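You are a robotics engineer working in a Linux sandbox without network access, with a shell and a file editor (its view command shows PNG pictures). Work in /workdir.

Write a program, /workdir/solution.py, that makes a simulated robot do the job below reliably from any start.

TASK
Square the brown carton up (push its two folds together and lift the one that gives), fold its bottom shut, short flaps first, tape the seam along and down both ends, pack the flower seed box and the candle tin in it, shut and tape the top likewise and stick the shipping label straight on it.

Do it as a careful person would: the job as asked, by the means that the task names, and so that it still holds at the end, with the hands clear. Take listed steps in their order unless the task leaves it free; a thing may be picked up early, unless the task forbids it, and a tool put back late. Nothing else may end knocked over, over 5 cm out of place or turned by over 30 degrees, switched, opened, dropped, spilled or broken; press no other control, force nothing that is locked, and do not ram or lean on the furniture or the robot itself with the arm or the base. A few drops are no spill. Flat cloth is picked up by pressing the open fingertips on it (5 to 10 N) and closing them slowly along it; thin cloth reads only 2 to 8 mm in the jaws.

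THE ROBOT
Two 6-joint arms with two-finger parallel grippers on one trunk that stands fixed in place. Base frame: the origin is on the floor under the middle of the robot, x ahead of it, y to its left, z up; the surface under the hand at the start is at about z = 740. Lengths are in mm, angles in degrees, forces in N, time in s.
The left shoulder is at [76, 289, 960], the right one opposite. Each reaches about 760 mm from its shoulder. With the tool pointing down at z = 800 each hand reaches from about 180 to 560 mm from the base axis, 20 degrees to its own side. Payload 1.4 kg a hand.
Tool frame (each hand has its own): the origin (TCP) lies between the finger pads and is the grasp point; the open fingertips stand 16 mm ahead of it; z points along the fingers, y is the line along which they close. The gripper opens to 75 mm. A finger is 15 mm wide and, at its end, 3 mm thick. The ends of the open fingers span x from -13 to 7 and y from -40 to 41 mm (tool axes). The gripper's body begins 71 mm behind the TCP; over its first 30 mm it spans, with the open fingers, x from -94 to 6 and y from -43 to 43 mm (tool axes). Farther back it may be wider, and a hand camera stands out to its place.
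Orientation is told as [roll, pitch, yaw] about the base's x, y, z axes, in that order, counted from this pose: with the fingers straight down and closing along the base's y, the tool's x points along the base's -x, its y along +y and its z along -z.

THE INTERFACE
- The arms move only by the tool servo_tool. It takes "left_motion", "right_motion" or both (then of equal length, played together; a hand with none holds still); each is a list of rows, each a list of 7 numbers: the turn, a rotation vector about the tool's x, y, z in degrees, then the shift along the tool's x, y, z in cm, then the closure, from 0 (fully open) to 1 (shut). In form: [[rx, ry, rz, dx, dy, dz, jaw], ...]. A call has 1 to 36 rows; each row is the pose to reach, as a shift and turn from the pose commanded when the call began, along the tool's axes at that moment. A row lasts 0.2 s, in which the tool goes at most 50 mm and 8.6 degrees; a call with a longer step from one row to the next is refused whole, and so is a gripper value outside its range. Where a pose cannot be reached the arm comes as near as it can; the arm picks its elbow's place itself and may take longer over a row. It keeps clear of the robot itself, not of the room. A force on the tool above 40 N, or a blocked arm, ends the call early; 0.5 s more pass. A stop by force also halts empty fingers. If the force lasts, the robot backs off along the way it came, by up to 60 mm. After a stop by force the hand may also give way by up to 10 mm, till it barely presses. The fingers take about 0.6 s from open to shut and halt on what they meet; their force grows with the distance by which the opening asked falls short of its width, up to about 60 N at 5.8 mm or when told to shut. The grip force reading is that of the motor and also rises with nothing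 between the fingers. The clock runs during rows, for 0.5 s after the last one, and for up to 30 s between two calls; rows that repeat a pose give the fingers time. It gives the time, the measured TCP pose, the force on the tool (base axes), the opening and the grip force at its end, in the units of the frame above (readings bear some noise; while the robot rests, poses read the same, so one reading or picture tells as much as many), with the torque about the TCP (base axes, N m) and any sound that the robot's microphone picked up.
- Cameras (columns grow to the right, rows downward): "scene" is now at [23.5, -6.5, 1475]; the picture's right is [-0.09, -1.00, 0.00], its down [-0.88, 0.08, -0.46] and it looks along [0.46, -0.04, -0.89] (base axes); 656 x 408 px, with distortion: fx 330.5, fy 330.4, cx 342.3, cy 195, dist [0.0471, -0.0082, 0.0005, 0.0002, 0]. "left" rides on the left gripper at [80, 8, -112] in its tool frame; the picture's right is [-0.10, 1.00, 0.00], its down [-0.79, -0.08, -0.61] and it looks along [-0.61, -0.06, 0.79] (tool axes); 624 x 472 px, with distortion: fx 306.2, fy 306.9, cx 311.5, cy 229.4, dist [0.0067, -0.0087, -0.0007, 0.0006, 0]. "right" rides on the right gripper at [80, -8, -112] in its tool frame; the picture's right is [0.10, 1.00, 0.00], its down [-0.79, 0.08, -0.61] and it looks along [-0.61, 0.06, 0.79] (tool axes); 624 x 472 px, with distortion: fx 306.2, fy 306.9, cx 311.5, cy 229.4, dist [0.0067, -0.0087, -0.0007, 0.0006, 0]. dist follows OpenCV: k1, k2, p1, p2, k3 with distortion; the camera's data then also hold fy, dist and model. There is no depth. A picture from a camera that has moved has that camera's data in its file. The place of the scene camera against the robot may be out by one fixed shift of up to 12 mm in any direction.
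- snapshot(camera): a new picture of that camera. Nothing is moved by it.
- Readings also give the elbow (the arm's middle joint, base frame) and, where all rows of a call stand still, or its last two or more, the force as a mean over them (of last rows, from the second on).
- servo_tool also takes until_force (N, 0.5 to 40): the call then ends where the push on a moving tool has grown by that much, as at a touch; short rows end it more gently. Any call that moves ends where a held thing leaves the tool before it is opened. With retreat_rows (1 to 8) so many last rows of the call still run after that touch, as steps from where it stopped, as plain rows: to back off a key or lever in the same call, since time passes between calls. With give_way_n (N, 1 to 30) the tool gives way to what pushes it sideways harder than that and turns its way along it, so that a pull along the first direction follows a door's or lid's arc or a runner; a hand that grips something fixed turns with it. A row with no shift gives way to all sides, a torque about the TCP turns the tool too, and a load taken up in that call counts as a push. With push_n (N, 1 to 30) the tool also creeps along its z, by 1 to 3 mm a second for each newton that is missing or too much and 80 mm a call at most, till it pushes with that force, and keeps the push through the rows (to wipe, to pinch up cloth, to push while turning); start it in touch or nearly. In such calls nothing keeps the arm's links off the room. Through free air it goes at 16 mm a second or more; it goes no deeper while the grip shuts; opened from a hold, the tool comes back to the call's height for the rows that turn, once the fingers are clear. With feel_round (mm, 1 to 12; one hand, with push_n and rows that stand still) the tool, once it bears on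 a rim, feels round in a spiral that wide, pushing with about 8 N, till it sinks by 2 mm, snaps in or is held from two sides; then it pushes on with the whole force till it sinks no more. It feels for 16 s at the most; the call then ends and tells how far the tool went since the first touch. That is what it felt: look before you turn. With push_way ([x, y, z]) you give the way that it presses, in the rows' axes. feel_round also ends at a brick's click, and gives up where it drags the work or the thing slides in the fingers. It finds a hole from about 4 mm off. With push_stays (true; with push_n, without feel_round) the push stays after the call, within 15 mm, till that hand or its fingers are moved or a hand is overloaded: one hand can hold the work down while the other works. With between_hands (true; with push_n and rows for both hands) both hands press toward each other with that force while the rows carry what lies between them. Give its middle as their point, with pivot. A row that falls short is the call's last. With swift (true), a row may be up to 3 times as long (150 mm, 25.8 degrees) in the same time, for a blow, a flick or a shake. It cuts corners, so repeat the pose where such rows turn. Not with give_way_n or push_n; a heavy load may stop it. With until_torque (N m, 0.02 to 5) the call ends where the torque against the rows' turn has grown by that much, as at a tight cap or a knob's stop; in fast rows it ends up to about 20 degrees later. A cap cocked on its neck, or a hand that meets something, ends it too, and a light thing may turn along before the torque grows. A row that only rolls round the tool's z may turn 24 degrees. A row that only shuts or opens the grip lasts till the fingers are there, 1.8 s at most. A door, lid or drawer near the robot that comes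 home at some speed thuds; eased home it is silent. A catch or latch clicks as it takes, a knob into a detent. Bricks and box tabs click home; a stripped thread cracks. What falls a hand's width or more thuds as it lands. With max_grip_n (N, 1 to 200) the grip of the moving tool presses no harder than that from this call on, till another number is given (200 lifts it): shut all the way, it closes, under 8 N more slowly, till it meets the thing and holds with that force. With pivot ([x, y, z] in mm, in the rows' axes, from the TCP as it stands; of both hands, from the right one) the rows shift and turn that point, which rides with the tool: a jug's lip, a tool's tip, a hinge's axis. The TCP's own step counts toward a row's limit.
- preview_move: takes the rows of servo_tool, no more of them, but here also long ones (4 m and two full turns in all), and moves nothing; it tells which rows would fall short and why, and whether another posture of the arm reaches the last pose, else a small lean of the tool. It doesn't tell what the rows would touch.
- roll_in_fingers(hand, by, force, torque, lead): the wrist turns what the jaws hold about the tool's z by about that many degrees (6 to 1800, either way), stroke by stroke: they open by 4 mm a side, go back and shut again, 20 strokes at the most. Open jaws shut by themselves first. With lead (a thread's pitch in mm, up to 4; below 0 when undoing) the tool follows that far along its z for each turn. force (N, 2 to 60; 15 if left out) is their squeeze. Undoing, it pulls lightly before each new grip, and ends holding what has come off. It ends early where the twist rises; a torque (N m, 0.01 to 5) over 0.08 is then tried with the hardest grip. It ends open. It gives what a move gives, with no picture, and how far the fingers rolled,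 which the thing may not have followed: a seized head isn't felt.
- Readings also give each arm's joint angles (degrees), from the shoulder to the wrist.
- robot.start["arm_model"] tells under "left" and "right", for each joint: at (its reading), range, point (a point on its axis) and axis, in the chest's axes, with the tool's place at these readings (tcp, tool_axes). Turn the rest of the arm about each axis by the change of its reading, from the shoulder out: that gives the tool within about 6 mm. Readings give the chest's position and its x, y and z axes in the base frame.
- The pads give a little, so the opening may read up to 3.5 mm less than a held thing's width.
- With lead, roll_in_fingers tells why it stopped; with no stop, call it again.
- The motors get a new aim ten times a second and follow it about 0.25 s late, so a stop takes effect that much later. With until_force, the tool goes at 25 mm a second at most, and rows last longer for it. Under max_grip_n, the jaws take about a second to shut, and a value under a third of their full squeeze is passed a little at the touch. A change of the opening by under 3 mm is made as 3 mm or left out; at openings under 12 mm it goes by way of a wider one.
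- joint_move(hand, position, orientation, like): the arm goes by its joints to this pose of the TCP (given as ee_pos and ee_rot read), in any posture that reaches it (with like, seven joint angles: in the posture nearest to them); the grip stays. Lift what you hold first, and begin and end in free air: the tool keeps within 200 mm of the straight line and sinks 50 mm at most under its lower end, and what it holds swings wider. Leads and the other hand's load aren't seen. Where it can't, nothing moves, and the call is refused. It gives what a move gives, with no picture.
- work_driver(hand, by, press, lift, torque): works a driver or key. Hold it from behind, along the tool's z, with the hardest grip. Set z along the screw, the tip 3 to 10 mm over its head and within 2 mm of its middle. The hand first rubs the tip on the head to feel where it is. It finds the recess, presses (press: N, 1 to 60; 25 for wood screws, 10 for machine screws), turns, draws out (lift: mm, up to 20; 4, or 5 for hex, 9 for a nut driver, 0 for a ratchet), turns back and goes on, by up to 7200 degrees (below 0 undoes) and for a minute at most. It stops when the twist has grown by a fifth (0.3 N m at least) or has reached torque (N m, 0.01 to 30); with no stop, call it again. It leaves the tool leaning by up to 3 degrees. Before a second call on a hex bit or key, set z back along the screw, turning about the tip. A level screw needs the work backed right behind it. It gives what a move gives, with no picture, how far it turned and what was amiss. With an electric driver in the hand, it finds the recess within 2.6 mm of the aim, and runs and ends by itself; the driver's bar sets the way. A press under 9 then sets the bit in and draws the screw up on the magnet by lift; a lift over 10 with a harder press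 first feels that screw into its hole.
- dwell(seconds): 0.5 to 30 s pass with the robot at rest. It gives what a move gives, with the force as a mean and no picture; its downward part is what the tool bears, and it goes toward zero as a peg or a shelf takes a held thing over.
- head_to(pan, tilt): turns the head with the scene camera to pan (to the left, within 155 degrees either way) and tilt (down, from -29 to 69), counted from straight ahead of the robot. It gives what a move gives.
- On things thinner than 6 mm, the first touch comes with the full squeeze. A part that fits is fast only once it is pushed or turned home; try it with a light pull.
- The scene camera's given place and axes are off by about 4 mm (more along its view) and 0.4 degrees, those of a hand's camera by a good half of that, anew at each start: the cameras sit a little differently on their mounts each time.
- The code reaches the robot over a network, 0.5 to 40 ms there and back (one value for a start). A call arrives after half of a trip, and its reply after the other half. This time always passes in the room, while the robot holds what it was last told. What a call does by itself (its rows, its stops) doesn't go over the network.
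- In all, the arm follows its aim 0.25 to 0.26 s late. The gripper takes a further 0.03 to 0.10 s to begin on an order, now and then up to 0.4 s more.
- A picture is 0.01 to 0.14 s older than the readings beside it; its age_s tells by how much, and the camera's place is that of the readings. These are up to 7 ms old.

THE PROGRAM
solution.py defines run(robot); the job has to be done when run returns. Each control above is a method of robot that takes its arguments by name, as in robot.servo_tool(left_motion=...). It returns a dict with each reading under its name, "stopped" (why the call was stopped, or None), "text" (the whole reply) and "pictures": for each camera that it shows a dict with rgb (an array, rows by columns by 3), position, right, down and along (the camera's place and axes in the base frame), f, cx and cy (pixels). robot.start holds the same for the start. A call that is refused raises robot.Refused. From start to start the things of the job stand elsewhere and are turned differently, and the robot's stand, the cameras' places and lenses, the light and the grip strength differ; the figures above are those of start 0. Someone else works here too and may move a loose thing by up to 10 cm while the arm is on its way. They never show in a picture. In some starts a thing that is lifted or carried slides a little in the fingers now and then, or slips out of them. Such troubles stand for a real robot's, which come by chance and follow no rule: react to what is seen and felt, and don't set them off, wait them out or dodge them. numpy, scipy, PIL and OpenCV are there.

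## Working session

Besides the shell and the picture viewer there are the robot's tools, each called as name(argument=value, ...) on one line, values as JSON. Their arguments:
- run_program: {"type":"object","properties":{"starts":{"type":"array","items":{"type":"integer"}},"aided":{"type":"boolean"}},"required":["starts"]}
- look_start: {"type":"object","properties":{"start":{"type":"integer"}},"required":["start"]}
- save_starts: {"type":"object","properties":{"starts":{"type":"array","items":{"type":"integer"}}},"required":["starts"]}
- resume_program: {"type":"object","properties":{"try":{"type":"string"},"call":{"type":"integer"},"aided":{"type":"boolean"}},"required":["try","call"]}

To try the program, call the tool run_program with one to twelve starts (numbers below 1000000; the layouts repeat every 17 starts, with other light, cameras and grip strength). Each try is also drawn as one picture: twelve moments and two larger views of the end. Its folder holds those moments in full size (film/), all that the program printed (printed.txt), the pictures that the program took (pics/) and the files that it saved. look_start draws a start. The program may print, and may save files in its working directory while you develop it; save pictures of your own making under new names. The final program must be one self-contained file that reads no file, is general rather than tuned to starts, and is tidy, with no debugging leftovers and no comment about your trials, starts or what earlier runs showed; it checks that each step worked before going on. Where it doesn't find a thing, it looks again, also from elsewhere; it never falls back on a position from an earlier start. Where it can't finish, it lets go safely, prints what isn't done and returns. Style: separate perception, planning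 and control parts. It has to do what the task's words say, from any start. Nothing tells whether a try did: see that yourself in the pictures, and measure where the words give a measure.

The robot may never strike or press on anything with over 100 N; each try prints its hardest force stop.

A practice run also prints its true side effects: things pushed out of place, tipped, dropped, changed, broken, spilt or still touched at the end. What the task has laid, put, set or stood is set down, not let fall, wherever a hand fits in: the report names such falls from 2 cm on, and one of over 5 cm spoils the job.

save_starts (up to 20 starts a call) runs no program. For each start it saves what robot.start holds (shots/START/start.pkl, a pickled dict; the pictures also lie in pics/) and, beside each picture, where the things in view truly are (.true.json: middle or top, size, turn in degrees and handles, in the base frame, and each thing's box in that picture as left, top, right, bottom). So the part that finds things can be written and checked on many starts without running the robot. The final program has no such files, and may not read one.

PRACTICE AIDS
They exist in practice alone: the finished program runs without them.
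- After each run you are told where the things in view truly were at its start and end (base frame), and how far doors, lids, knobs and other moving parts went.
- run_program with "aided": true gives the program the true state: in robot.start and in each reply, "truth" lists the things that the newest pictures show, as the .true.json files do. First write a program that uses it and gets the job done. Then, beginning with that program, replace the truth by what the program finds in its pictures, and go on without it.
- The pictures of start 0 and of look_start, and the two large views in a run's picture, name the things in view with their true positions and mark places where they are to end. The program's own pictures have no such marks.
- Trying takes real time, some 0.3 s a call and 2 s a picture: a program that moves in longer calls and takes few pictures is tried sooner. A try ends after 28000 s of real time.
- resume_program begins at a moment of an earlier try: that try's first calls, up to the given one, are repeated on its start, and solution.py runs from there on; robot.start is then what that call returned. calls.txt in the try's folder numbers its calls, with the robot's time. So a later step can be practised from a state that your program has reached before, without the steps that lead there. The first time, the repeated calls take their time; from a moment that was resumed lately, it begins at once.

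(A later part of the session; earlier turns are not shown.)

```bash
cd /workdir && sed -n 880,1100p src/e_job.py; cat dev/wrap.py; cat dev/x_sync.py; cat dev/x_turn.py
```

```text
        if self.rig.right.lag[2] > -6:
            self.rig.settle('right')
        self.set_gun_down(self.gun_home)

    def stow_gun(self):
        """Tells whether the gun lies in its place; if not, brings it there."""
        if self.fetch_gun():
            if apart(self.gun, self.gun_home) < 25:
                return True
            self.take_gun()
            self.put_gun_back()
        return False

    def placed_for_tape(self, upright):
        """Tells whether the carton stands where the gun has room behind it; if not, slides it there."""
        place = self.places.top_along if upright else self.places.bottom_along
        behind = [taping_key_poses(facing(frame, 0), upright)['right'][:2] for frame in (self.carton.frame, place)]
        here, there = comfort(self.rig.right, np.array(behind), GUN_IN_HAND, self.fixtures()).min(1)
        return self.relocate(place, 32 if here > min(there, 5) - 4 else 10)

    def tape_end(self, upright):
        self.observe('upright' if upright else 'inverted')
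        carton, empty = facing(self.carton.frame, 0), self.overview()
        laid = tape_length(empty, carton, SHUT_TOP[upright]) if self.strips and np.mean(self.carton.extra[2:]) > 70 else 0
        if laid > LONG + 35:
            self.gun_stowed = self.attempt(self.stow_gun)
            return True
        if self.strips > 3:
            raise Trouble('the tape does not hold')
        if not self.fetch_gun() or not self.placed_for_tape(upright):
            return False
        self.take_gun()
        self.carry_gun(self.gun_way())
        taping = Taping(self.rig, carton, upright, [LOW_THINGS, *self.tall], laid)
        taping.start(empty)
        self.holding['right'] = None, taping.grip
        self.confirm()
        self.strips += 1
        self.flaps = (88, 75, 75)
        taping.lay(NEAR_SLOPE - 4 * (laid > LONG))
        self.flaps = (88, 90, 90)
        self.put_gun_back()
        return False

    # Turning the carton over.

    def tumble(self):
        """Lifts the carton's near end between a pad of each hand, so that it swings onto the far one."""
        rig, carton = self.rig, facing(self.carton.frame, 0)
        for hand in HANDS[::-1]:
            self.go(hand, pads(carton, -88, 195, 55, 18)[hand], OPENING)
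        rig.move(pads(carton, *TUMBLE[0], 12), 15)
        rig.settle(*HANDS)
        self.confirm()
        rig.move(pads(carton, *TUMBLE[0], -2), rows=3)
        rig.move(pads(carton, *TUMBLE[0]), rows=4, push={hand: -4 * side * carton[:3, 1] for hand, side in SIDE.items()})
        for where in TUMBLE[1:]:
            rig.move(pads(carton, *where), 8, 3)
        self.state, self.carton.frame = 'tumbled', carton @ shift(35, 0, 0)
        rig.move(pads(carton, 25, 198, 80, 3), rows=4, push=dict(left=0 * Z, right=0 * Z))
        rig.move(pads(carton, 25, 205, 80, 15), 10)
        rig.move(pads(carton, 15, 260, 70, 30), 20)

    def turn_over(self):
        """The carton on its end has nearly the outline of one that is bottom up; the tape on its top tells them apart."""
        self.flaps = (0, 0, 0) if self.state == 'upright' else (88, 90, 90)
        if self.state == 'tumbled':
            seam = facing(self.fit_carton(self.overview(), 'inverted').frame, 0)
            self.state = 'inverted' if tape_length(self.overview(), seam, SHUT_TOP[False]) > LONG - 30 else 'tumbled'
        state = self.observe('upright', 'tumbled') if self.state == 'upright' else self.observe(self.state)
        if state == 'inverted':
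            self.tumble()
        elif state == 'tumbled':
            middle, place = self.places.bottom_along, self.places.top_across
            self.tip_up(middle, CLOSED_END, LONG + CARD / 2)
            self.state = 'upright'
            self.draw('right', carton_way(middle, place, self.at_table()))
        return state == 'upright'

    # The label.

    def room_for_label(self):
        """The nearest place for the carton at which it is not in the way of the hand that takes the label."""
        carton = facing(self.carton.frame, 0)

        def worth(aside):
            frame = shift(0, aside, 0) @ carton
            short = shift(0, -20 * np.sign(aside), 0) @ frame
            ease = min(plan_label(self.rig.arm, self.feeder, place, self.tall)[0] for place in (frame, short))
            return ease + min(carton_room([frame], self.fixtures()) - 15, 0) - 0.01 * abs(aside) - 6 * bool(aside)

        return shift(0, max((0, *range(-150, -29, 20), *range(30, 211, 20)), key=worth), 0) @ carton

    def take_label(self):
        """Pinches the label where it overhangs its feeder and peels it off."""
        rig = self.rig
        self.feeder = self.find('shipping label', find_feeder, 0.6).frame
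        place = self.room_for_label()
        if apart(place, self.carton.frame, 0) > 1:
            return self.slide(place)
        _, hand, style = plan_label(rig.arm, self.feeder, place, self.tall)
        ready = label_pose(BASE, -90, FEEDER_TOP + 75, 45, style)
        self.feeder = self.approach(hand, 'shipping label', feeder_shape, self.feeder, ready, 26)
        edge = find_label(rig.look(hand), self.feeder) @ shift(-57, 0, FEEDER_TOP)
        rig.move({hand: [label_pose(edge, -42, 30, 34, style), label_pose(edge, -40, 6, 28, style)]}, 20)
        rig.creep(hand, [label_pose(edge, x, 5, 27, style) for x in (-32, -24, -16, -9, 0)])
        if abs(rig.arm[hand].lag[2]) > 7 or rig.grip(hand, 15) > 3.5:
            rig.jaws(hand, 26)
            rig.move({hand: label_pose(edge, -30, 7, 30, style)}, 8)
            raise Trouble('the fingers have missed the label')
        rig.move({hand: [label_pose(edge, x, z, 30, style) for x, z in PEEL]}, 6)
        rig.arm[hand].carry(np.array([(0, 0, 60, 45.0)]))
        self.label_hand, self.label_pressed = (hand, style), False
        self.rest[hand] = label_pose(on_table(420, place[1, 3] + 330 * SIDE[hand], 0), 0, 240, 30, style)
        stayed = refine(self.overview(), label_shape(FEEDER_TOP), self.feeder)
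        if stayed.quality > 0.7 and apart(stayed.frame, self.feeder) < 40:
            self.label_gone(hand)
            raise Trouble('the label has not come off its feeder')

    def label_gone(self, hand):
        self.rig.arm[hand].carry()
        self.rest, self.label_hand = dict(PARK), None

    def dab(self, hand, label, meanwhile=lambda: None):
        """Presses the label down point by point; something else may be done while the first point is pinned."""
        rig = self.rig
        points, _ = dab_poses(rig.arm[hand], label, self.tall)
        rig.travel(hand, shift(0, 0, 40) @ points[0], self.in_transit(), 0)
        rig.settle(hand)
        for i, point in enumerate(points):
            rig.move({hand: [shift(0, 0, 20) @ point, point]}, 10)
            rig.press(**{hand: -5 * Z})
            if i == 0:
                meanwhile()
            rig.press(2, **{hand: 0 * Z})
            rig.move({hand: shift(0, 0, 20) @ point}, 12)
        self.label_pressed = True

    def lay_label(self):
        """Lowers the hanging label onto the top; the other hand pins it while the first lets go."""
        rig = self.rig
        hand, style = self.label_hand
        spot = label_spot(self.carton.frame, hand)
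        over = spot @ shift(-49, 0, 0)

        def let_go():
            rig.jaws(hand, 14)
            rig.move({hand: [label_pose(over, x, z, 30, style) for x, z in ((-10, 16), (-20, 15), (-35, 18))]}, 5)
            rig.move({hand: shift(-10, 60 * SIDE[hand], 35) @ rig.arm[hand].goal}, 12)
            self.park(hand)

        self.go(hand, label_pose(over, 0, 95, 30, style), gentle=True)
        rig.settle(hand)
        self.confirm()
        rig.move({hand: label_pose(over, 0, 17, 30, style)}, 6)
        self.label_gone(hand)
        self.dab(OTHER[hand], spot, let_go)

    def label(self):
        self.observe('upright')
        carton = facing(self.carton.frame, 0)
        guesses = [carton @ shift(x, y, 0) for x in range(-40, 41, 10) for y in range(-50, 51, 10)]
        stuck = search(self.overview(), label_shape(SHUT_TOP[True]), guesses)
        x, y, yaw = place_of(inv(carton) @ stuck.frame)
        if stuck.quality < 0.5 or abs(x) > 70 or abs(y) > 60:
            self.lay_label() if self.label_hand else self.take_label()
            return False
        if not self.label_pressed:
            self.dab('left' if stuck.frame[1, 3] > 0 else 'right', carton @ shift(x, y, SHUT_TOP[True]))
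            return False
        if abs(wrap(yaw, 180)) > 8:
            print('the label is not straight')
        return True

    # Getting out of trouble.

    def withdraw(self):
        """Lifts the hands clear of the work and sets down what they hold."""
        rig = self.rig
        for hand, arm in rig.arm.items():
            if hand in self.holding and (arm.width < 8 or not arm.gripping):
                self.release(hand, OPENING)
            if apart(arm.pose, self.rest[hand]) > 60:
                arm.goal, arm.push, arm.trim = arm.pose, np.zeros(3), np.zeros(6)
                keep = hand in self.holding or self.rest[hand] is not PARK[hand]
                rig.move({hand: arm.pose}, rows=4, gaps=None if keep else {hand: max(arm.gap, min(arm.width + 12, OPENING))})
                rig.move({hand: shift(0, 0, 50) @ arm.goal @ shift(0, 0, -30)}, 15)
        for hand, (item, _) in list(self.holding.items()):
            self.put_down(hand) if item else self.put_gun_back()
        self.view = None
        self.park()

    def attempt(self, step):
        troubles = 0
        for _ in range(20):
            try:
                if step():
                    return True
            except Trouble as trouble:
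                print('trouble:', trouble)
                troubles += 1
                for _ in range(3):
                    try:
                        self.withdraw()
                        break
                    except Trouble as more:
                        print('trouble:', more)
                if troubles > 4:
                    break
        return False


def run(robot):
    job = Job(robot)
    steps = job.steps()
    for i, (_, step) in enumerate(steps):
        if not job.attempt(step):
            print('not done:', '; '.join(name for name, _ in steps[i:]))
            return
    print('done' if job.gun_stowed else 'done, but the tape gun is not back in its place')


# ---- dev wrapper
import pickle, os, time, traceback
np.set_printoptions(precision=1, suppress=True, linewidth=200)
LOG = open('log.txt', 'w')
def log(*a):
    print(f'{CLOCK[0]} {CLOCK[1]:.0f}s', *a, file=LOG, flush=True)
CLOCK = [0, 0.0]
TRUTH = {}
class Proxy:
    def __init__(s, robot): s._r = robot; s.start = robot.start; s.Refused = robot.Refused
    def __getattr__(s, n):
        f = getattr(s._r, n)
        def call(**k):
            r = f(**k); CLOCK[0] += 1
            if 'time_s' in r: CLOCK[1] = r['time_s']
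            if n == 'preview_move' and 'fall short' in r['text']: log('SHORT', r['text'][:170])
            if n == 'servo_tool' and 'out of reach' in r['text']: log('REACH', r['text'][r['text'].index('out of reach') - 11:][:190].split(chr(10))[0])
            if n == 'joint_move': log('RESYNC', k['hand'])
            if r.get('stopped'):
                log('STOP', r['stopped'][:150], *[(h, ints(r[h + '_ee_pos']), ints(r[h + '_ee_rot']), 'F', ints(r[h + '_force']), 'q', ints(r[h + '_joint angles'])) for h in HANDS if h + '_motion' in k])
                if 'blocked' in r['stopped']: pickle.dump((k, {x: r[x] for x in r if x != 'pictures'}, s.before), open(f'blocked{CLOCK[0]}.pkl', 'wb'))
            if 'left_ee_pos' in r: s.before = {x: r[x] for x in r if x != 'pictures'}
            if r.get('heard') and r['heard'] not in ('rip', 'snap'): log('HEARD', r['heard'])
            if n == 'snapshot':
                TRUTH.update({t['name']: t for t in r.get('truth') or []}); s.last = r
                if k['camera'] == 'scene' and r.get('truth'): log('   pic', brief(r['truth']))
            if n == 'servo_tool':
                s.forces = {h: np.array(r[h + '_force']) for h in HANDS}
                for h in HANDS:
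                    if np.linalg.norm(s.forces[h]) > 28: log('FORCE', h, ints(s.forces[h]), 'at', ints(r[h + '_ee_pos']), 'q', ints(r[h + '_joint angles']))
            return r
        return call
def brief(truth):
    out = {}
    for t in truth:
        n = t['name']
        if 'now' in t:
            k = ''.join(x[0] for x in n.split()[2:4]).upper().replace('W', 'w'); v = t['now']
            if k == 'Bw': v = 180 - v
            if k[1] == 'w': k = 'w'
            if abs(v) > 1.5: out[k] = f'{k}={v:.0f}'
        elif n == 'brown carton': out['~'] = f"c{[int(x) for x in t['centre']]} y{t['yaw']:.0f} t{t['tilt']}"
    return ' '.join(out[k] for k in sorted(out))
def true_of(name):
    t = TRUTH.get(name)
    return vec(*t['centre'][:2], t['yaw']) if t else None
def traced(cls, name, show):
    f = getattr(cls, name)
    def g(self, *a, **k):
        r = f(self, *a, **k); m = show(self, r, *a, **k)
        if m is not None: log(name, *m)
        return r
    setattr(cls, name, g)
traced(Job, 'find', lambda j, r, name, *a, **k: (name, place_of(r.frame), np.round(r.extra), f'q{r.quality:.2f}', *(['true', true_of(name)] if name in TRUTH else [])))
traced(Job, 'approach', lambda j, r, hand, name, *a: (hand, name, place_of(r)))
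traced(Job, 'observe', lambda j, r, *a: (r,) if len(a) > 1 else None)
traced(Rig, 'held_up', lambda g, r, hand, by: (ints(g.arm[hand].lag),))
traced(Rig, 'grip', lambda g, r, hand, f: (hand, r, g.robot.before[hand + '_grip_force'], ints(g.arm[hand].lag)))
traced(Rig, 'insist', lambda g, r, ways, *a, **k: [f'{g.arm[h].push @ w:.0f}N {g.arm[h].lag @ w:.0f}/{ints(g.arm[h].lag)}' for h, w in ways.items()])
traced(Calibration, 'extended', lambda _, r, *a: (lambda c: (c.places[-1] - true_of('brown carton') if TRUTH else c.places[-1], ''.join(n[0] for n in r[1]), 'L', c.x[:6], c.x[6:9], round(c.x[15], 1), 'R', c.x[16:22], c.x[22:25], round(c.x[31], 1), round(c.x[38], 3)))(r[0]))
traced(Job, 'plan_places', lambda j, r: ([place_of(getattr(j.places, k)).round().astype(int).tolist() for k in ('flat', 'bottom_across', 'bottom_along', 'top_across', 'top_along')],))
traced(Job, 'best_grip', lambda j, r, hand, item, *a: (hand, item.name, round(r[1], 1)))
traced(Taping, 'roll', lambda t, r, x, z, *a, **k: (round(x), z, (t.roller() - [0, 0, t.top]).round(), ''.join(w[0] for w in r)))
_find_label, _plan_label = find_label, plan_label
def find_label(v, f):
    r = _find_label(v, f); log('label', place_of(r), 'z', round(r[2, 3] - TABLE, 1)); return r
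_refine, _tape_length, _find_roller = refine, tape_length, find_roller
def tape_length(*a):
    r = _tape_length(*a); log('tape length', round(r - LONG)); return r
def find_roller(*a):
    r = _find_roller(*a); log('roller off', r); return r
def refine(*a, **k):
    r = _refine(*a, **k)
    import sys
    if sys._getframe(1).f_code.co_name in ('confirm', 'approach', 'descend', 'find_roller'): log('  refit', f'q{r.quality:.2f} d{apart(r.frame, a[2]):.0f}')
    return r
STEP = [0]
def ints(v): return ','.join(str(int(round(x))) for x in v)
traced(Rig, 'play', lambda g, r, paths, *a, **k: [f"{h[0].upper()} {ints(apply(g.arm[h].pose, g.arm[h].point))} lag {ints(g.arm[h].lag)} F {ints(g.robot.forces[h])} |" for h in paths] if STEP[0] in VERBOSE else None)
def touch(g, r, paths, *a, **k):
    tips = {h: apply(g.arm[h].goal, (1.5, 0, 15))[2] - TABLE for h in paths}
    if len(paths) == 2 and max(tips.values()) < 2 and g.left.push[2] < -1.5:
        return ['TOUCH'] + [(apply(g.arm[h].pose, (1.5, 0, 15)) - apply(g.arm[h].goal, (1.5, 0, 15)) * (1, 1, 0) - TABLE * Z) for h in HANDS]
traced(Rig, 'play', touch)
_settle = Rig.settle
def settle(g, *hs, **k):
    try: _settle(g, *hs, **k)
    except Trouble: log('settle', *[(h, ints(g.arm[h].goal[:3, 3]), 'lag', ints(g.arm[h].lag), ints(g.arm[h].q - g.arm[h].offset)) for h in hs]); raise
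Rig.settle = settle
_print = print
def print(*a, **k):
    if 'file' not in k: log('!!', *a)
    _print(*a, **k)
class Pick(pickle.Pickler):
    def persistent_id(s, o):
        if isinstance(o, Proxy): return 'robot'
        if callable(o) and getattr(o, '__name__', '') in globals() and not isinstance(o, type): return o.__name__
        if isinstance(o, type) and globals().get(o.__name__) is o: return o.__name__
        if isinstance(o, View): return 'None'
def run(robot):
    robot = Proxy(robot); first = 0
    if robot.start['time_s'] > 0.5:
        class Un(pickle.Unpickler):
            def persistent_load(s, n): return robot if n == 'robot' else None if n == 'None' else globals()[n]
        first, CLOCK[:], job = Un(open(RESUME, 'rb')).load()
        fresh = make_items()
        for a, b in zip(job.items, fresh): a.way, a.lean, a.force, a.off_middle = b.way, b.lean, b.force, b.off_middle
        if first <= 6: job.rig.calibration.tips = {}
        job.rest = dict(PARK)
        job.__dict__.setdefault('drags', 0); job.__dict__.setdefault('squarings', 0); 'poster' in job.__dict__ and setattr(job, 'backdrop', poster_blocks(job.poster)); job.__dict__.setdefault('short_leans', (0, 0)); job.__dict__.setdefault('label_pressed', False)
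        if job.places and not hasattr(job.places, 'aside'): job.places.aside = choose_place(job.rig.arm, job.table, job.fixtures(), vec(360, -20, 0), 60, (0,), patch((-115, -80), (115, 80)), ())
        if 'fixup' in globals(): fixup(job)
    else:
        job = Job(robot)
    steps = job.steps()
    for i, (name, step) in list(enumerate(steps))[first:LAST]:
        Pick(open(f'state{i}.pkl', 'wb')).dump((i, CLOCK, job))
        STEP[0] = i; log('== step', i, name); _print(f'[{i}:{CLOCK[0]}]', end=' ')
        try:
            if not job.attempt(step):
                print('not done:', name); return
        except Exception:
            print(traceback.format_exc()[-700:]); return
    Pick(open(f'state{i + 1}.pkl', 'wb')).dump((i + 1, CLOCK, job))
    print('end', CLOCK)
def fixup(job):
    job.rig.take(job.rig.robot.start); job.view = None
    for h in HANDS: job.rig.resync(h, False); job.rig.arm[h].gap = job.rig.arm[h].width
    job.flaps = (88, 48, 48)
def mirror(W): return shift(0, -33, 0) @ np.diag([1, -1, 1, 1.]) @ W @ np.diag([1, -1, 1, 1.])
def mess(job):
    global TO_HANDLE, ROLLING, OFF_HANDLE, flipped_gun_shape
    job.observe(job.state)
    job.gun = job.find('tape gun', find_gun).frame
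    if job.gun_home is None: job.gun_home = job.handy_near(job.gun)
    place = on_table(*MESS_AT)
    for _ in range(3):
        if apart(job.gun, place) > 25:
            job.drag_gun(place, gun_shape); job.gun = job.find('tape gun', find_gun).frame
    keep = TO_HANDLE, ROLLING, OFF_HANDLE, flipped_gun_shape
    TO_HANDLE, ROLLING, OFF_HANDLE, flipped_gun_shape = *map(mirror, keep[:3]), gun_shape
    job.roll_gun_over()
    TO_HANDLE, ROLLING, OFF_HANDLE, flipped_gun_shape = keep
    for goal in THEN:
        job.gun = job.find('tape gun', find_gun).frame; job.drag_gun(on_table(*goal), flipped_gun_shape)
    job.park(); log('messed')
_tape_end, MESSED = Job.tape_end, []
def tape_end(job, upright):
    if not MESSED: MESSED.append(1); mess(job)
    return _tape_end(job, upright)
Job.tape_end = tape_end
THEN = [(523, -476, 54)]
MESS_AT = (520, -540, -35)
```

```bash
cd /workdir && ls runs/145_start208/ runs/145_start208/pics | tail -50; tail -150 runs/145_start208/calls.txt | cut -c1-150 | awk 'NR%1==0' | head -100
```

```text
254_scene.json
254_scene.png
265_scene.json
265_scene.png
281_scene.json
281_scene.png
288_scene.json
288_scene.png
354_scene.json
354_scene.png
359_scene.json
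359_scene.png
372_scene.json
372_scene.png
379_scene.json
379_scene.png
465_scene.json
465_scene.png
470_right.json
470_right.png
476_right.json
476_right.png
502_scene.json
502_scene.png
503_scene.json
503_scene.png
649_scene.json
649_scene.png
662_scene.json
662_scene.png
691_scene.json
691_scene.png
702_scene.json
702_scene.png
715_scene.json
715_scene.png
724_scene.json
724_scene.png
737_scene.json
737_scene.png
742_scene.json
742_scene.png
755_scene.json
755_scene.png
760_scene.json
760_scene.png
773_scene.json
773_scene.png
784_scene.json
784_scene.png
611 643.6 s preview_move
612 646.5 s servo_tool
613 646.5 s snapshot
614 648.6 s preview_move
615 652.2 s servo_tool
616 652.2 s preview_move
617 655.3 s servo_tool
618 655.3 s preview_move
619 657.0 s servo_tool
620 657.0 s preview_move
621 657.8 s servo_tool
622 657.8 s preview_move
623 658.5 s servo_tool
624 658.5 s preview_move
625 659.2 s servo_tool
626 659.2 s snapshot
627 659.2 s preview_move
628 660.5 s servo_tool
629 660.5 s preview_move
630 661.8 s servo_tool
631 661.8 s preview_move
632 663.1 s servo_tool
633 663.1 s preview_move
634 664.8 s servo_tool
635 664.8 s preview_move
636 666.6 s servo_tool
637 666.6 s preview_move
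638 668.0 s servo_tool
639 668.0 s preview_move
640 670.1 s servo_tool
641 670.1 s preview_move
642 672.0 s servo_tool
643 672.0 s preview_move
644 673.0 s servo_tool
645 673.0 s preview_move
646 674.3 s servo_tool
647 674.3 s preview_move
648 675.3 s servo_tool
649 675.3 s preview_move
650 676.4 s servo_tool
651 676.5 s preview_move
652 679.8 s servo_tool
653 679.8 s preview_move
654 683.1 s servo_tool
655 683.1 s snapshot
656 684.6 s preview_move
657 692.0 s servo_tool
658 692.0 s preview_move
659 692.9 s servo_tool
660 692.9 s preview_move
661 693.6 s servo_tool
662 693.6 s preview_move
663 694.3 s servo_tool
664 694.3 s preview_move
665 695.0 s servo_tool
666 695.0 s snapshot
667 695.1 s preview_move
668 696.6 s servo_tool
669 696.6 s preview_move
670 701.1 s servo_tool
671 701.1 s preview_move
672 702.5 s servo_tool
673 702.5 s preview_move
674 704.0 s servo_tool
675 704.0 s preview_move
676 711.7 s servo_tool
677 711.7 s preview_move
678 713.4 s servo_tool
679 713.5 s snapshot
680 715.0 s preview_move
681 722.3 s servo_tool
682 722.3 s preview_move
683 723.2 s servo_tool
684 723.2 s preview_move
685 724.0 s servo_tool
686 724.0 s preview_move
687 724.7 s servo_tool
688 724.7 s snapshot
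689 724.7 s preview_move
690 726.3 s servo_tool
691 726.3 s preview_move
692 730.6 s servo_tool
693 730.6 s preview_move
694 731.9 s servo_tool
695 731.9 s preview_move
696 733.4 s servo_tool
697 733.5 s preview_move
698 741.3 s servo_tool
699 741.3 s preview_move
700 743.0 s servo_tool
701 743.0 s snapshot
702 744.5 s preview_move
703 751.8 s servo_tool
704 751.8 s preview_move
705 752.7 s servo_tool
706 752.7 s snapshot
707 752.8 s preview_move
708 754.4 s servo_tool
709 754.4 s preview_move
710 758.9 s servo_tool
```

```bash
cd /workdir && sed -n 1,330p src/b_perception.py
```

```text
# ====================================================================================== perception

LONG, SHORT, CARD = 223.0, 153.0, 3.5
SHORT_HINGE, LONG_HINGE, SHORT_TIP, LONG_TIP = 47.0, 50.5, 124.0, 127.0
CLOSED_END = LONG_HINGE + CARD / 2
ROLLER = vec(141, -51, 28)
FEEDER_TOP = 75.0


def sample(image, px, outside=np.nan):
    """Bilinear values of a float image at pixel positions (..., 2)."""
    flat = np.asarray(px, np.float32).reshape(-1, 2)
    grid = np.vstack([flat, np.zeros((-len(flat) % 1024, 2), np.float32)]).reshape(-1, 1024, 2)
    out = cv2.remap(image, grid[..., 0], grid[..., 1], cv2.INTER_LINEAR,
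                    borderMode=cv2.BORDER_CONSTANT, borderValue=outside)
    return out.ravel()[:len(flat)].reshape(np.shape(px)[:-1])


def without_cast(rgb):
    """Takes out a camera's colour cast; at its lower edge each camera sees the grey robot."""
    height, width, _ = rgb.shape
    grey = rgb[int(0.85 * height):, int(0.35 * width):int(0.65 * width)].reshape(-1, 3) + 1
    return rgb / np.median(grey / grey[:, 1:2], 0)


class View:
    """A picture with its camera: projects points, casts rays and tells what its pixels look like."""

    def __init__(self, picture, name, tool=None):
        self.name, self.tool = name, tool
        self.rgb = np.ascontiguousarray(picture['rgb'], np.uint8)
        self.K = np.array([[picture['f'], 0, picture['cx']], [0, picture.get('fy', picture['f']), picture['cy']], [0, 0, 1.0]])
        self.dist = np.array(picture.get('dist', np.zeros(5)), float)
        U, _, Vt = np.linalg.svd(np.column_stack([picture['right'], picture['down'], picture['along']]))
        self.T = self.told = pose(picture['position'], U @ Vt)
        self.smooth = without_cast(cv2.GaussianBlur(self.rgb.astype(np.float32), (0, 0), 0.7))
        r, g, _ = np.moveaxis(self.smooth, -1, 0)
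        self.warm = (r - g) / (r + g + 10)
        self.hidden = np.zeros(self.warm.shape, np.uint8)

    @cached_property
    def tones(self):
        """Redness, blueness and brightness on a log scale, counted from those of the green table."""
        r, g, b = np.moveaxis(np.log(self.smooth + 4), -1, 0)
        tones = np.stack([r - g, b - g, g])
        table = (np.abs(tones[0] + 0.23) < 0.1) & (np.abs(tones[1] + 0.12) < 0.08) & (g > 3.8)
        usual = np.median(tones[:, table], axis=1) if table.sum() > 3000 else vec(-0.22, -0.12, 4.6)
        return (tones - usual[:, None, None]).astype(np.float32)

    @cached_property
    def maps(self):
        """For each kind of surface, from -1 where a pixel is not of it to 1 where it is; 0 where the robot hides it."""
        red, blue, light = self.tones
        brown = 0.35 * red - 0.94 * blue
        tint = np.hypot(red, blue)
        neutral = 1.6 - np.hypot(red - 0.24, blue - 0.09) / 0.14
        paper = cv2.morphologyEx(light, cv2.MORPH_CLOSE, np.ones((5, 5) if self.name == 'scene' else (9, 9), np.uint8))
        shaded = np.where((light < -1.0) & (red > 0.2), 0.55, 0)
        shares = dict(card=np.maximum(np.minimum(red / 0.45, brown / 0.3), shaded), thing=tint / 0.23, table=1 - tint / 0.23,
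                      green=np.minimum(-red / 0.12, -blue / 0.14), yellow=(-blue - 0.2) / 0.8, grey=neutral,
                      pale=np.minimum(paper / 0.55, neutral + 0.5), dark=np.minimum(-light / 0.55, neutral + 0.3))
        return {name: np.float32(np.clip(5 * share - 2.5, -1, 1) * (self.hidden == 0)) for name, share in shares.items()}

    def hide(self, solids):
        for solid in solids:
            ahead = solid[(solid - self.T[:3, 3]) @ self.T[:3, 2] > 20]
            if len(ahead) > 2:
                cv2.fillConvexPoly(self.hidden, cv2.convexHull(self.project(ahead).round().astype(np.int32)), 1)

    def project(self, points, T=None):
        T = self.T if T is None else T
        c = (np.asarray(points, float) - T[:3, 3]) @ T[:3, :3]
        z = np.maximum(c[..., 2], 1.0)
        x, y = c[..., 0] / z, c[..., 1] / z
        r2 = np.minimum(x * x + y * y, 4.0)
        k1, k2, p1, p2, k3 = self.dist
        g = 1 + r2 * (k1 + r2 * (k2 + r2 * k3))
        xd = x * g + 2 * p1 * x * y + p2 * (r2 + 2 * x * x)
        yd = y * g + p1 * (r2 + 2 * y * y) + 2 * p2 * x * y
        return np.stack([self.K[0, 0] * xd + self.K[0, 2], self.K[1, 1] * yd + self.K[1, 2]], -1)

    def on_level(self, px, height):
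        """Where the rays of these pixels are at that height over the table."""
        flat = cv2.undistortPoints(np.asarray(px, float).reshape(-1, 1, 2), self.K, self.dist).reshape(-1, 2)
        rays = np.c_[flat, np.ones(len(flat))] @ self.T[:3, :3].T
        return self.T[:3, 3] + rays * ((TABLE + height - self.T[2, 3]) / np.minimum(rays[:, 2], -1e-3))[:, None]

    def read(self, kind, points):
        return sample(self.maps[kind], self.project(points), 0)

    def blobs(self, kind, height, least):
        """Middles of the patches of one kind that are at least that wide, taken to lie at that height."""
        mask = cv2.morphologyEx((self.maps[kind] > 0).astype(np.uint8), cv2.MORPH_CLOSE, np.ones((5, 5), np.uint8))
        _, _, stats, centres = cv2.connectedComponentsWithStats(mask)
        places = self.on_level(centres, height)
        widths = np.sqrt(stats[:, cv2.CC_STAT_AREA]) * ((places - self.T[:3, 3]) @ self.T[:3, 2]) / self.K[0, 0]
        near = (np.abs(places[:, 0] - 500) < 350) & (np.abs(places[:, 1] + 100) < 850)
        return places[1:][((widths > least) & near)[1:]]

    def normals(self, points, along, outward, T):
        """Pixel positions of edge points and the unit normals of their edges in the picture."""
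        p = self.project(points, T)
        t = self.project(points + along, T) - p
        n = np.c_[t[:, 1], -t[:, 0]] / (np.linalg.norm(t, axis=1)[:, None] + 1e-9)
        return p, n * np.sign(((self.project(points + outward, T) - p) * n).sum(1))[:, None]

    def card_edges(self, p, n, reach):
        """Where brown card meets the green table along each normal; and which were found."""
        s = np.arange(-reach - 2.5, reach + 2.6, 0.5)
        warm = np.nan_to_num(sample(self.warm, p[:, None] + n[:, None] * s[:, None]))
        fall = (warm[:, 4:-6] - warm[:, 6:-4]) * ((warm[:, :-10] > 0.05) & (warm[:, 10:] < -0.04))
        weight = np.maximum(fall, 0) * (np.abs(np.arange(fall.shape[1]) - fall.argmax(1)[:, None]) <= 3)
        off = (weight * s[5:-5]).sum(1) / np.maximum(weight.sum(1), 1e-9)
        return p + n * off[:, None], fall.max(1) > 0.02


# Shapes: each gives, for the kinds of surface that it shows, convex solids in a frame on the table.

def carton_solids(corner=90.0, upper=(0, 0, 0, 0), lower=(0, 0, 0, 0)):
    """Walls and flaps about the carton's middle, x along its long side; flaps from the +x wall on, to the left."""
    s, c = sincos(corner)
    along, across = LONG / 2 * X, SHORT / 2 * vec(c, s, 0)
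    posts = [along - across, along + across, across - along, -along - across]
    solids = []
    for i in range(4):
        a, b = posts[i], posts[(i + 1) % 4]
        way = unit(b - a)
        out = vec(way[1], -way[0], 0)
        hinge, tip = (LONG_HINGE, LONG_TIP) if i % 2 else (SHORT_HINGE, SHORT_TIP)
        solids.append(np.array([p + z * Z + t * out for p in (a, b) for z in (-hinge, hinge) for t in (-CARD / 2, CARD / 2)]))
        for sign, angle in ((1, upper[i]), (-1, lower[i])):
            sine, cosine = sincos(angle)
            reach, face = sign * cosine * Z - sine * out, sign * sine * Z + cosine * out
            solids.append(np.array([p + sign * hinge * Z + r * reach + t * face for p in (a + 3 * way, b - 3 * way)
                                    for r in (0, tip - hinge) for t in (-CARD / 2, CARD / 2)]))
    return solids


def flat_shape():
    return dict(card=[corners((-110, -126, 0), (260, 126, 10))])


def lying_shape(corner=90.0):
    """The open tube on a long wall; the frame lies under that wall's middle, x along the tube."""
    s, c = sincos(corner)
    middle = pose((0, -SHORT / 2 * c, (SHORT * s + CARD) / 2), np.column_stack([-Y, Z, -X]))
    return dict(card=[apply(middle, solid) for solid in carton_solids(corner)])


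def standing_shape(taped):
    """The carton with its tube upright, on open flaps or on its taped bottom; x along the seam."""
    def shape(corner=90.0, short=0.0, left=0.0, right=0.0):
        solids = carton_solids(corner, (short, left, short, right), (90,) * 4 if taped else (0,) * 4)
        return dict(card=[solid + (CLOSED_END if taped else LONG_TIP) * Z for solid in solids])
    return shape


def tumbled_shape():
    """The carton on an end wall, its open top toward -x; the frame lies under that wall's middle."""
    middle = pose((0, 0, (LONG + CARD) / 2), np.column_stack([Z, Y, -X]))
    return dict(card=[apply(middle, solid) for solid in carton_solids(90, (0,) * 4, (90,) * 4)])


def box_shape():
    """Its ends look green or not, as the light falls on them."""
    ends = [corners((x, -21, 20), (x, 21, 40)) for x in (-42.5, 42.5)]
    return dict(thing=[corners((-42.5, -21, 0), (42.5, 21, 40))], green=[corners((-42.5, -21, 39), (42.5, 21, 40)), *ends])


def tin_shape():
    return dict(thing=[cylinder(0, 0, 27.5, 0, 42)], yellow=[cylinder(0, 0, 25, 41, 42)])


def spare_roll_shape():
    return dict(card=[cylinder(0, 0, 54.5, 0, 48)])


def printer_roll_shape():
    return dict(thing=[cylinder(0, 0, 50, 0, 80)], card=[cylinder(0, 0, 50, 79, 80)])


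def gun_shape():
    """The tape gun on its side, x from the handle to the roller."""
    handle, roll = corners((-153, -27, 16), (-25, -6, 42)), cylinder(39, 8, 54.5, 5, 53)
    return dict(thing=[handle, roll, cylinder(*ROLLER[:2], 12, 2, 54)], card=[roll],
                green=[handle, cylinder(39, 8, 33, 53, 54)])


def handle_shape():
    return {kind: gun_shape()[kind][:1] for kind in ('thing', 'green')}


def flipped_gun_shape():
    """The tape gun turned over about its handle, so that its side plate is on top."""
    handle, roll, roller = (apply(pose((0, -33, 56), rx(180)), solid) for solid in gun_shape()['thing'])
    plate = np.array([(x, y, z) for x, y in ((-40, 2), (-40, -54), (68, -49), (147, 26)) for z in (54, 56)], float)
    return dict(thing=[handle, roll, roller, plate], green=[handle.clip(max=(-42, 99, 99))], grey=[plate], card=[roll[roll[:, 1] < -70]])


def label_shape(height):
    return lambda: dict(pale=[corners((-57, -38, height), (57, 38, height))])


def feeder_shape():
    """The label on its feeder, in the label's frame; it overhangs toward -x."""
    return dict(pale=label_shape(FEEDER_TOP)()['pale'], thing=[corners((-33, -60, 0), (85, 60, FEEDER_TOP))],
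                dark=[corners((-30, side * 41, FEEDER_TOP), (85, side * 60, FEEDER_TOP)) for side in (-1, 1)])


class Match:
    """Scores a shape against a part of a picture."""

    def __init__(self, view, shape, frame, margin):
        self.view = view
        layers = shape()
        points = apply(frame, np.vstack([solid for solids in layers.values() for solid in solids]))
        px = view.project(np.vstack([points + margin * d for d in (X, -X, Y, -Y)]))
        size = vec(*view.warm.shape[::-1])
        self.low = np.clip(px.min(0), 0, size - 8)
        span = np.clip(px.max(0), self.low + 7, size - 1) - self.low
        self.zoom = min(4.0, 420 / span.max())
        warp = np.c_[self.zoom * np.eye(2), -self.zoom * self.low]
        size = tuple(int(n) for n in span * self.zoom)
        self.maps = {kind: cv2.warpAffine(view.maps[kind], warp, size) for kind in layers}

    def masks(self, layers, frame):
        for kind, solids in layers.items():
            mask = np.zeros(self.maps[kind].shape, np.uint8)
            px = (self.view.project(apply(frame, np.vstack(solids))) - self.low) * self.zoom * 16
            for outline in np.split(px.clip(-1e6, 1e6).astype(np.int32), np.cumsum([len(s) for s in solids[:-1]])):
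                cv2.fillConvexPoly(mask, cv2.convexHull(outline), 1, shift=4)
            yield self.maps[kind], mask

    def score(self, layers, frame):
        return sum(cv2.mean(image, mask)[0] * cv2.countNonZero(mask) for image, mask in self.masks(layers, frame))

    def share_seen(self, layers, frame):
        image, mask = next(self.masks(layers, frame))
        return np.count_nonzero(image[mask > 0]) / max(cv2.countNonZero(mask), 1)

    def quality(self, layers, frame):
        """Near 1 where the shape's first layer is filled and the picture shows no more of that kind round it."""
        inside, rims = [], []
        for image, mask in self.masks(layers, frame):
            rim = cv2.dilate(mask, np.ones((15, 15), np.uint8)) - cv2.dilate(mask, np.ones((5, 5), np.uint8))
            seen = (image != 0).astype(np.uint8)
            enough = cv2.countNonZero(mask & seen) > 0.3 * max(cv2.countNonZero(mask), 50)
            inside.append(cv2.mean(image, mask & seen)[0] if enough else -1)
            rims.append(cv2.mean(image, rim & seen)[0])
        return 0.5 * inside[0] + 0.2 * np.mean(inside) - 0.3 * rims[0]


class Seen:
    """A shape as it was found: its frame, its other parameters, how well it fits and how many pixels it explains."""

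    def __init__(self, frame, extra, quality, pixels=0.0):
        self.frame, self.extra, self.quality, self.pixels = frame, extra, quality, pixels


def refine(view, shape, frame, extra=(), spread=(), margin=40.0):
    """Fits a shape's place on the table, and its other parameters, from a guess nearby."""
    start, scale = np.r_[0.0, 0.0, 0.0, extra], np.r_[8.0, 8.0, 5.0, spread]
    match = Match(view, lambda: shape(*extra), frame, margin)
    fixed = shape(*extra)
    weight = 0.001 * max(match.score(fixed, frame), 1.0)

    def state(y):
        x = start + y * scale
        return shape(*x[3:]) if len(extra) else fixed, frame @ pose((x[0], x[1], 0), rz(x[2]))

    y = np.zeros(len(start))
    for width in (1.5, -0.5):
        y = minimize(lambda y: weight * (y[3:] @ y[3:]) - match.score(*state(y)), y, method='Nelder-Mead',
                     options=dict(initial_simplex=y + np.vstack([0 * y, width * np.eye(len(y))]),
                                  xatol=0.03, fatol=np.inf, maxfev=60 * len(y))).x
    return Seen(state(y)[1], (start + y * scale)[3:], match.quality(*state(y)), match.score(*state(y)) / match.zoom ** 2)


def refit(view, shape, frame, margin=40.0):
    """As refine, but keeps what a shape does not tell: the turn of the round tin, the place along a handle."""
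    seen = refine(view, shape, frame, margin=margin)
    x, y, yaw = place_of(inv(frame) @ seen.frame)
    seen.frame = frame @ pose((0 if shape is handle_shape else x, y, 0), rz(0 if shape is tin_shape else yaw))
    return seen


def probes(solids):
    """Points spread through convex solids."""
    points = []
    for solid in solids:
        outer = solid[::len(solid) // 8]
        between = (outer + np.roll(outer, 3, 0)) / 2
        points += [solid.mean(0) + share * (p - solid.mean(0)) for p, share in ((outer, 0.85), (outer, 0.45), (between, 0.8))]
    return np.vstack(points)


def promise(view, layers, frames):
    """A quick score of a shape in each of many frames."""
    return sum(view.read(kind, probes(solids) @ frames[:, :3, :3].transpose(0, 2, 1) + frames[:, None, :3, 3]).mean(1)
               for kind, solids in layers.items())


def search(view, shape, frames):
    """The best fit of a shape, starting from the most promising of these frames."""
    layers, frames = shape(), np.array(frames).reshape(-1, 4, 4)
    if not len(frames):
        return Seen(None, (), -1.0)
    tries = []
    for i in np.argsort(-promise(view, layers, frames))[:400]:
        if len(tries) < 3 and all(apart(frames[i], frame, 60) > 35 for frame in tries):
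            tries.append(frames[i])
    best = max((refine(view, shape, frame) for frame in tries), key=lambda seen: seen.quality)
    return refine(view, shape, best.frame)


def around(places, reach, step, yaws):
    """Frames on the table in a grid round each place."""
    k = np.arange(-reach, reach + 1, step)
    turns = [on_table(0, 0, yaw) for yaw in yaws]
    return [shift(p[0] + x, p[1] + y, 0) @ turn for p in places for x in k for y in k for turn in turns]


def find_carton(view, shape, near, yaws, extra, spread):
    """The opened carton near a frame; its outlines at different yaws are alike, so several are fitted."""
    layers = shape(*extra)
    match = Match(view, lambda: layers, near, 200)
    tries = []
    for yaw in yaws:
        frames = np.array(around([near[:3, 3]], 156, 12, [yaw]))
        tries.append(max(frames[np.argsort(-promise(view, layers, frames))[:15]], key=lambda frame: match.score(layers, frame)))
```

```bash
cd /workdir && P=runs/145_start208/pics; python3 dev/show.py tmp/a.png 3 1.0 $P/662_scene.png $P/691_scene.png $P/702_scene.png $P/715_scene.png $P/724_scene.png $P/737_scene.png; sed -n 330,400p src/b_perception.py; cat dev/off.py
```

```text
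        tries.append(max(frames[np.argsort(-promise(view, layers, frames))[:15]], key=lambda frame: match.score(layers, frame)))
    tries = sorted(tries, key=lambda frame: -match.score(layers, frame))[:3]
    fits = [refine(view, shape, refine(view, lambda: layers, frame).frame, extra, spread) for frame in tries]
    best = max(fits, key=lambda seen: seen.pixels)
    return refine(view, shape, best.frame, best.extra, spread)


def gap_darkness(view, frame, hinge, across):
    """At these places across the gap between the folded short flaps: near 1 where it is seen, near -1 where a long flap hides it."""
    def look(image, xs, ys):
        return sample(image, view.project(apply(frame, np.array(list(product(xs, ys, (hinge,))), float)))).reshape(len(xs), -1)

    grey = view.smooth.mean(-1)
    lit = np.median(look(grey, (-90, -75, -60, 60, 75, 90), range(-60, 61, 10)))
    dark = np.clip((0.6 - look(grey, range(-10, 31, 5), across) / lit) / 0.1, -1, 1)
    return np.maximum(dark, -look(view.maps['card'], range(-10, 31, 5), across)).mean(0)


def long_flap_angles(view, carton, taped):
    """How far the two long flaps lean in, by the carton's outline and by what they hide of the gap under them."""
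    shape, frame, (corner, short) = standing_shape(taped), carton.frame, carton.extra[:2]
    match, angles, across = Match(view, shape, frame, 40), np.arange(-24.0, 91, 3), np.arange(-72.0, 73, 2)
    left = np.array([match.score(shape(corner, short, angle, 90), frame) for angle in angles])
    right = np.array([match.score(shape(corner, short, 90, angle), frame) for angle in angles])
    hinge = (CLOSED_END if taped else LONG_TIP) + LONG_HINGE
    _, eye, above = apply(inv(frame), view.T[:3, 3]) - hinge * Z
    tip, rise = SHORT / 2 * (1 - np.sin(np.radians(angles))), SHORT / 2 * np.cos(np.radians(angles))
    edges = [eye + (side * tip - eye) * above / (above - rise) for side in (1, -1)]
    seen = (across < edges[0][:, None, None]) & (across > edges[1][None, :, None])
    score = (left[:, None] + right) / match.zoom ** 2 + 15 * seen @ gap_darkness(view, frame, hinge, across)
    return angles[list(np.unravel_index(score.argmax(), score.shape))]


def find_box(view):
    return search(view, box_shape, around(view.blobs('green', 40, 30), 8, 8, range(0, 180, 15)))


def find_tin(view):
    return search(view, tin_shape, around(view.blobs('yellow', 36, 22), 8, 8, [0]))


def find_gun(view):
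    """The tape gun; its one other parameter tells whether it is flipped."""
    cores, handles = (around(view.blobs('green', height, 35), 6, 6, range(-180, 180, 6)) for height in (54, 35))
    seen = search(view, gun_shape, [frame @ shift(-39, -8, 0) for frame in cores])
    other = search(view, flipped_gun_shape, [frame @ shift(97, 16.5, 0) for frame in handles])
    best = max(seen, other, key=lambda fit: fit.quality)
    return Seen(best.frame, (best is other,), best.quality)


def find_spare_roll(view, low, high):
    places = [p for p in view.blobs('card', 24, 30) if np.all(p[:2] > low) and np.all(p[:2] < high)]
    return search(view, spare_roll_shape, around(places, 30, 10, [0]))


def find_printer_roll(view):
    return search(view, printer_roll_shape, around([p for p in view.blobs('pale', 30, 20) if p[1] > 150], 60, 10, [0]))


def find_feeder(view):
    yaws = range(-60, 61, 12)
    guesses = around(view.blobs('dark', 60, 40), 60, 10, yaws) + around(view.blobs('pale', FEEDER_TOP, 40), 20, 10, yaws)
    return search(view, feeder_shape, guesses)


def find_label(view, feeder):
    """The feeder's frame as a hand's camera sees it from near by; the label's size tells its height."""
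    def shape(rise):
        return label_shape(FEEDER_TOP + rise)()

    seen = Seen(feeder, (0,), 0)
import pickle, json, glob, sys, os, time
for f in sorted(glob.glob('/workdir/src/[a-e]_*.py')): exec(compile(open(f).read(), f, 'exec'))
exec(open('/workdir/dev/model.py').read())
np.set_printoptions(precision=1,suppress=True,linewidth=170)
M={h:ArmModel(MODEL[h],vec(0.1,0,960.1)) for h in HANDS}
_b=open('/workdir/dev/base.py').read(); exec(_b[_b.index('def loadpic'):])
def draw(v,items,zoom=1,box=None):
    im=cv2.resize(v.rgb,None,fx=zoom,fy=zoom,interpolation=cv2.INTER_CUBIC)
    for layers,frame in items:
        for kind,solids in layers.items():
            m=np.zeros(im.shape[:2],np.uint8)
            for s in solids: cv2.fillConvexPoly(m,cv2.convexHull((((v.project(apply(frame,s))+.5)*zoom-.5)*16).astype(np.int32)),1,shift=4)
            im[(m-cv2.erode(m,np.ones((3,3),np.uint8),borderValue=1))>0]=dict(card=(255,0,0),thing=(0,0,255),green=(255,255,0)).get(kind,(255,0,255))
    if box is not None: im=im[int(box[1]*zoom):int(box[3]*zoom),int(box[0]*zoom):int(box[2]*zoom)]
    return im.copy()
def crop(v,layers,frame,size=330,pad=12):
    p=v.project(apply(frame,np.vstack([s for ss in layers.values() for s in ss]))); c=(p.min(0)+p.max(0))/2; r=np.ptp(p,axis=0).max()/2+pad
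    lo=np.maximum(c-r,0); return draw(v,[(layers,frame)],size/2/r,(*lo,*(lo+2*r)))
class _Un(pickle.Unpickler):
    def persistent_load(s, n): return None if n in ('robot', 'None') else globals()[n]
def loadjob(f):
    j = _Un(open('/workdir/runs/' + f, 'rb')).load()[2]
    if 'poster' in j.__dict__ and j.poster is not None: j.backdrop = poster_blocks(j.poster)
    return j
def sceneview(job, f):
    v = View(loadpic('/workdir/runs/' + f), 'scene'); v.T = job.rig.calibration.camera(v); return v
def calviews(run):
    """batches of (views, true flat carton frame) of a run"""
    import re
    job = loadjob(run + '/state0.pkl'); d = f'/workdir/runs/{run}/pics/'
    mount = {h: inv(job.rig.arm[h].reading) @ View(loadpic(d + f'000_{h}.png'), h).told for h in HANDS}
    fs = sorted(glob.glob(d + '*.png'), key=lambda f: int(os.path.basename(f).split('_')[0]))[3:]
    kinds = ''.join(os.path.basename(f).split('_')[1][0] for f in fs); out = []
    truths = []
    for l in open(f'/workdir/runs/{run}/log.txt'):
        m = re.search(r'c\[(-?\d+), (-?\d+), \d+\] y(-?\d+)', l)
        if m: last = [float(x) for x in m.groups()]
        if ' add ' in l: truths.append(last)
    for m, t in zip(re.finditer('l{3,}r{3,}s', kinds), truths):
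        vs = []
        for f in fs[m.start():m.end()]:
            n = os.path.basename(f)[:-4].split('_')[1]; v = View(loadpic(f), n)
            if n != 'scene': v.tool = v.told @ inv(mount[n])
            vs.append(v)
        out.append((vs[-1:] + vs[:-1], on_table(*t)))
    return job, out
def picat(run, call):
    """file of the last picture taken up to that call"""
    n = sum(1 for l in open(f'/workdir/runs/{run}/calls.txt') if l.split()[0].isdigit() and int(l.split()[0]) <= call and 'snapshot' in l)
    fs = sorted(glob.glob(f'/workdir/runs/{run}/pics/*.png'), key=lambda f: int(os.path.basename(f).split('_')[0]))
    total = sum('snapshot' in l for l in open(f'/workdir/runs/{run}/calls.txt'))
    return fs[len(fs) - 1 - (total - n)][len('/workdir/runs/'):]
def handview(job, run, call):
    f = picat(run, call); n = os.path.basename(f)[:-4].split('_')[1]; v = View(loadpic('/workdir/runs/' + f), n)
    if n != 'scene':
        j0 = loadjob(run + '/state0.pkl')
        v.tool = v.told @ inv(inv(j0.rig.arm[n].reading) @ View(loadpic(f'/workdir/runs/{run}/pics/000_{n}.png'), n).told)
    v.T = job.rig.calibration.camera(v); return v
```

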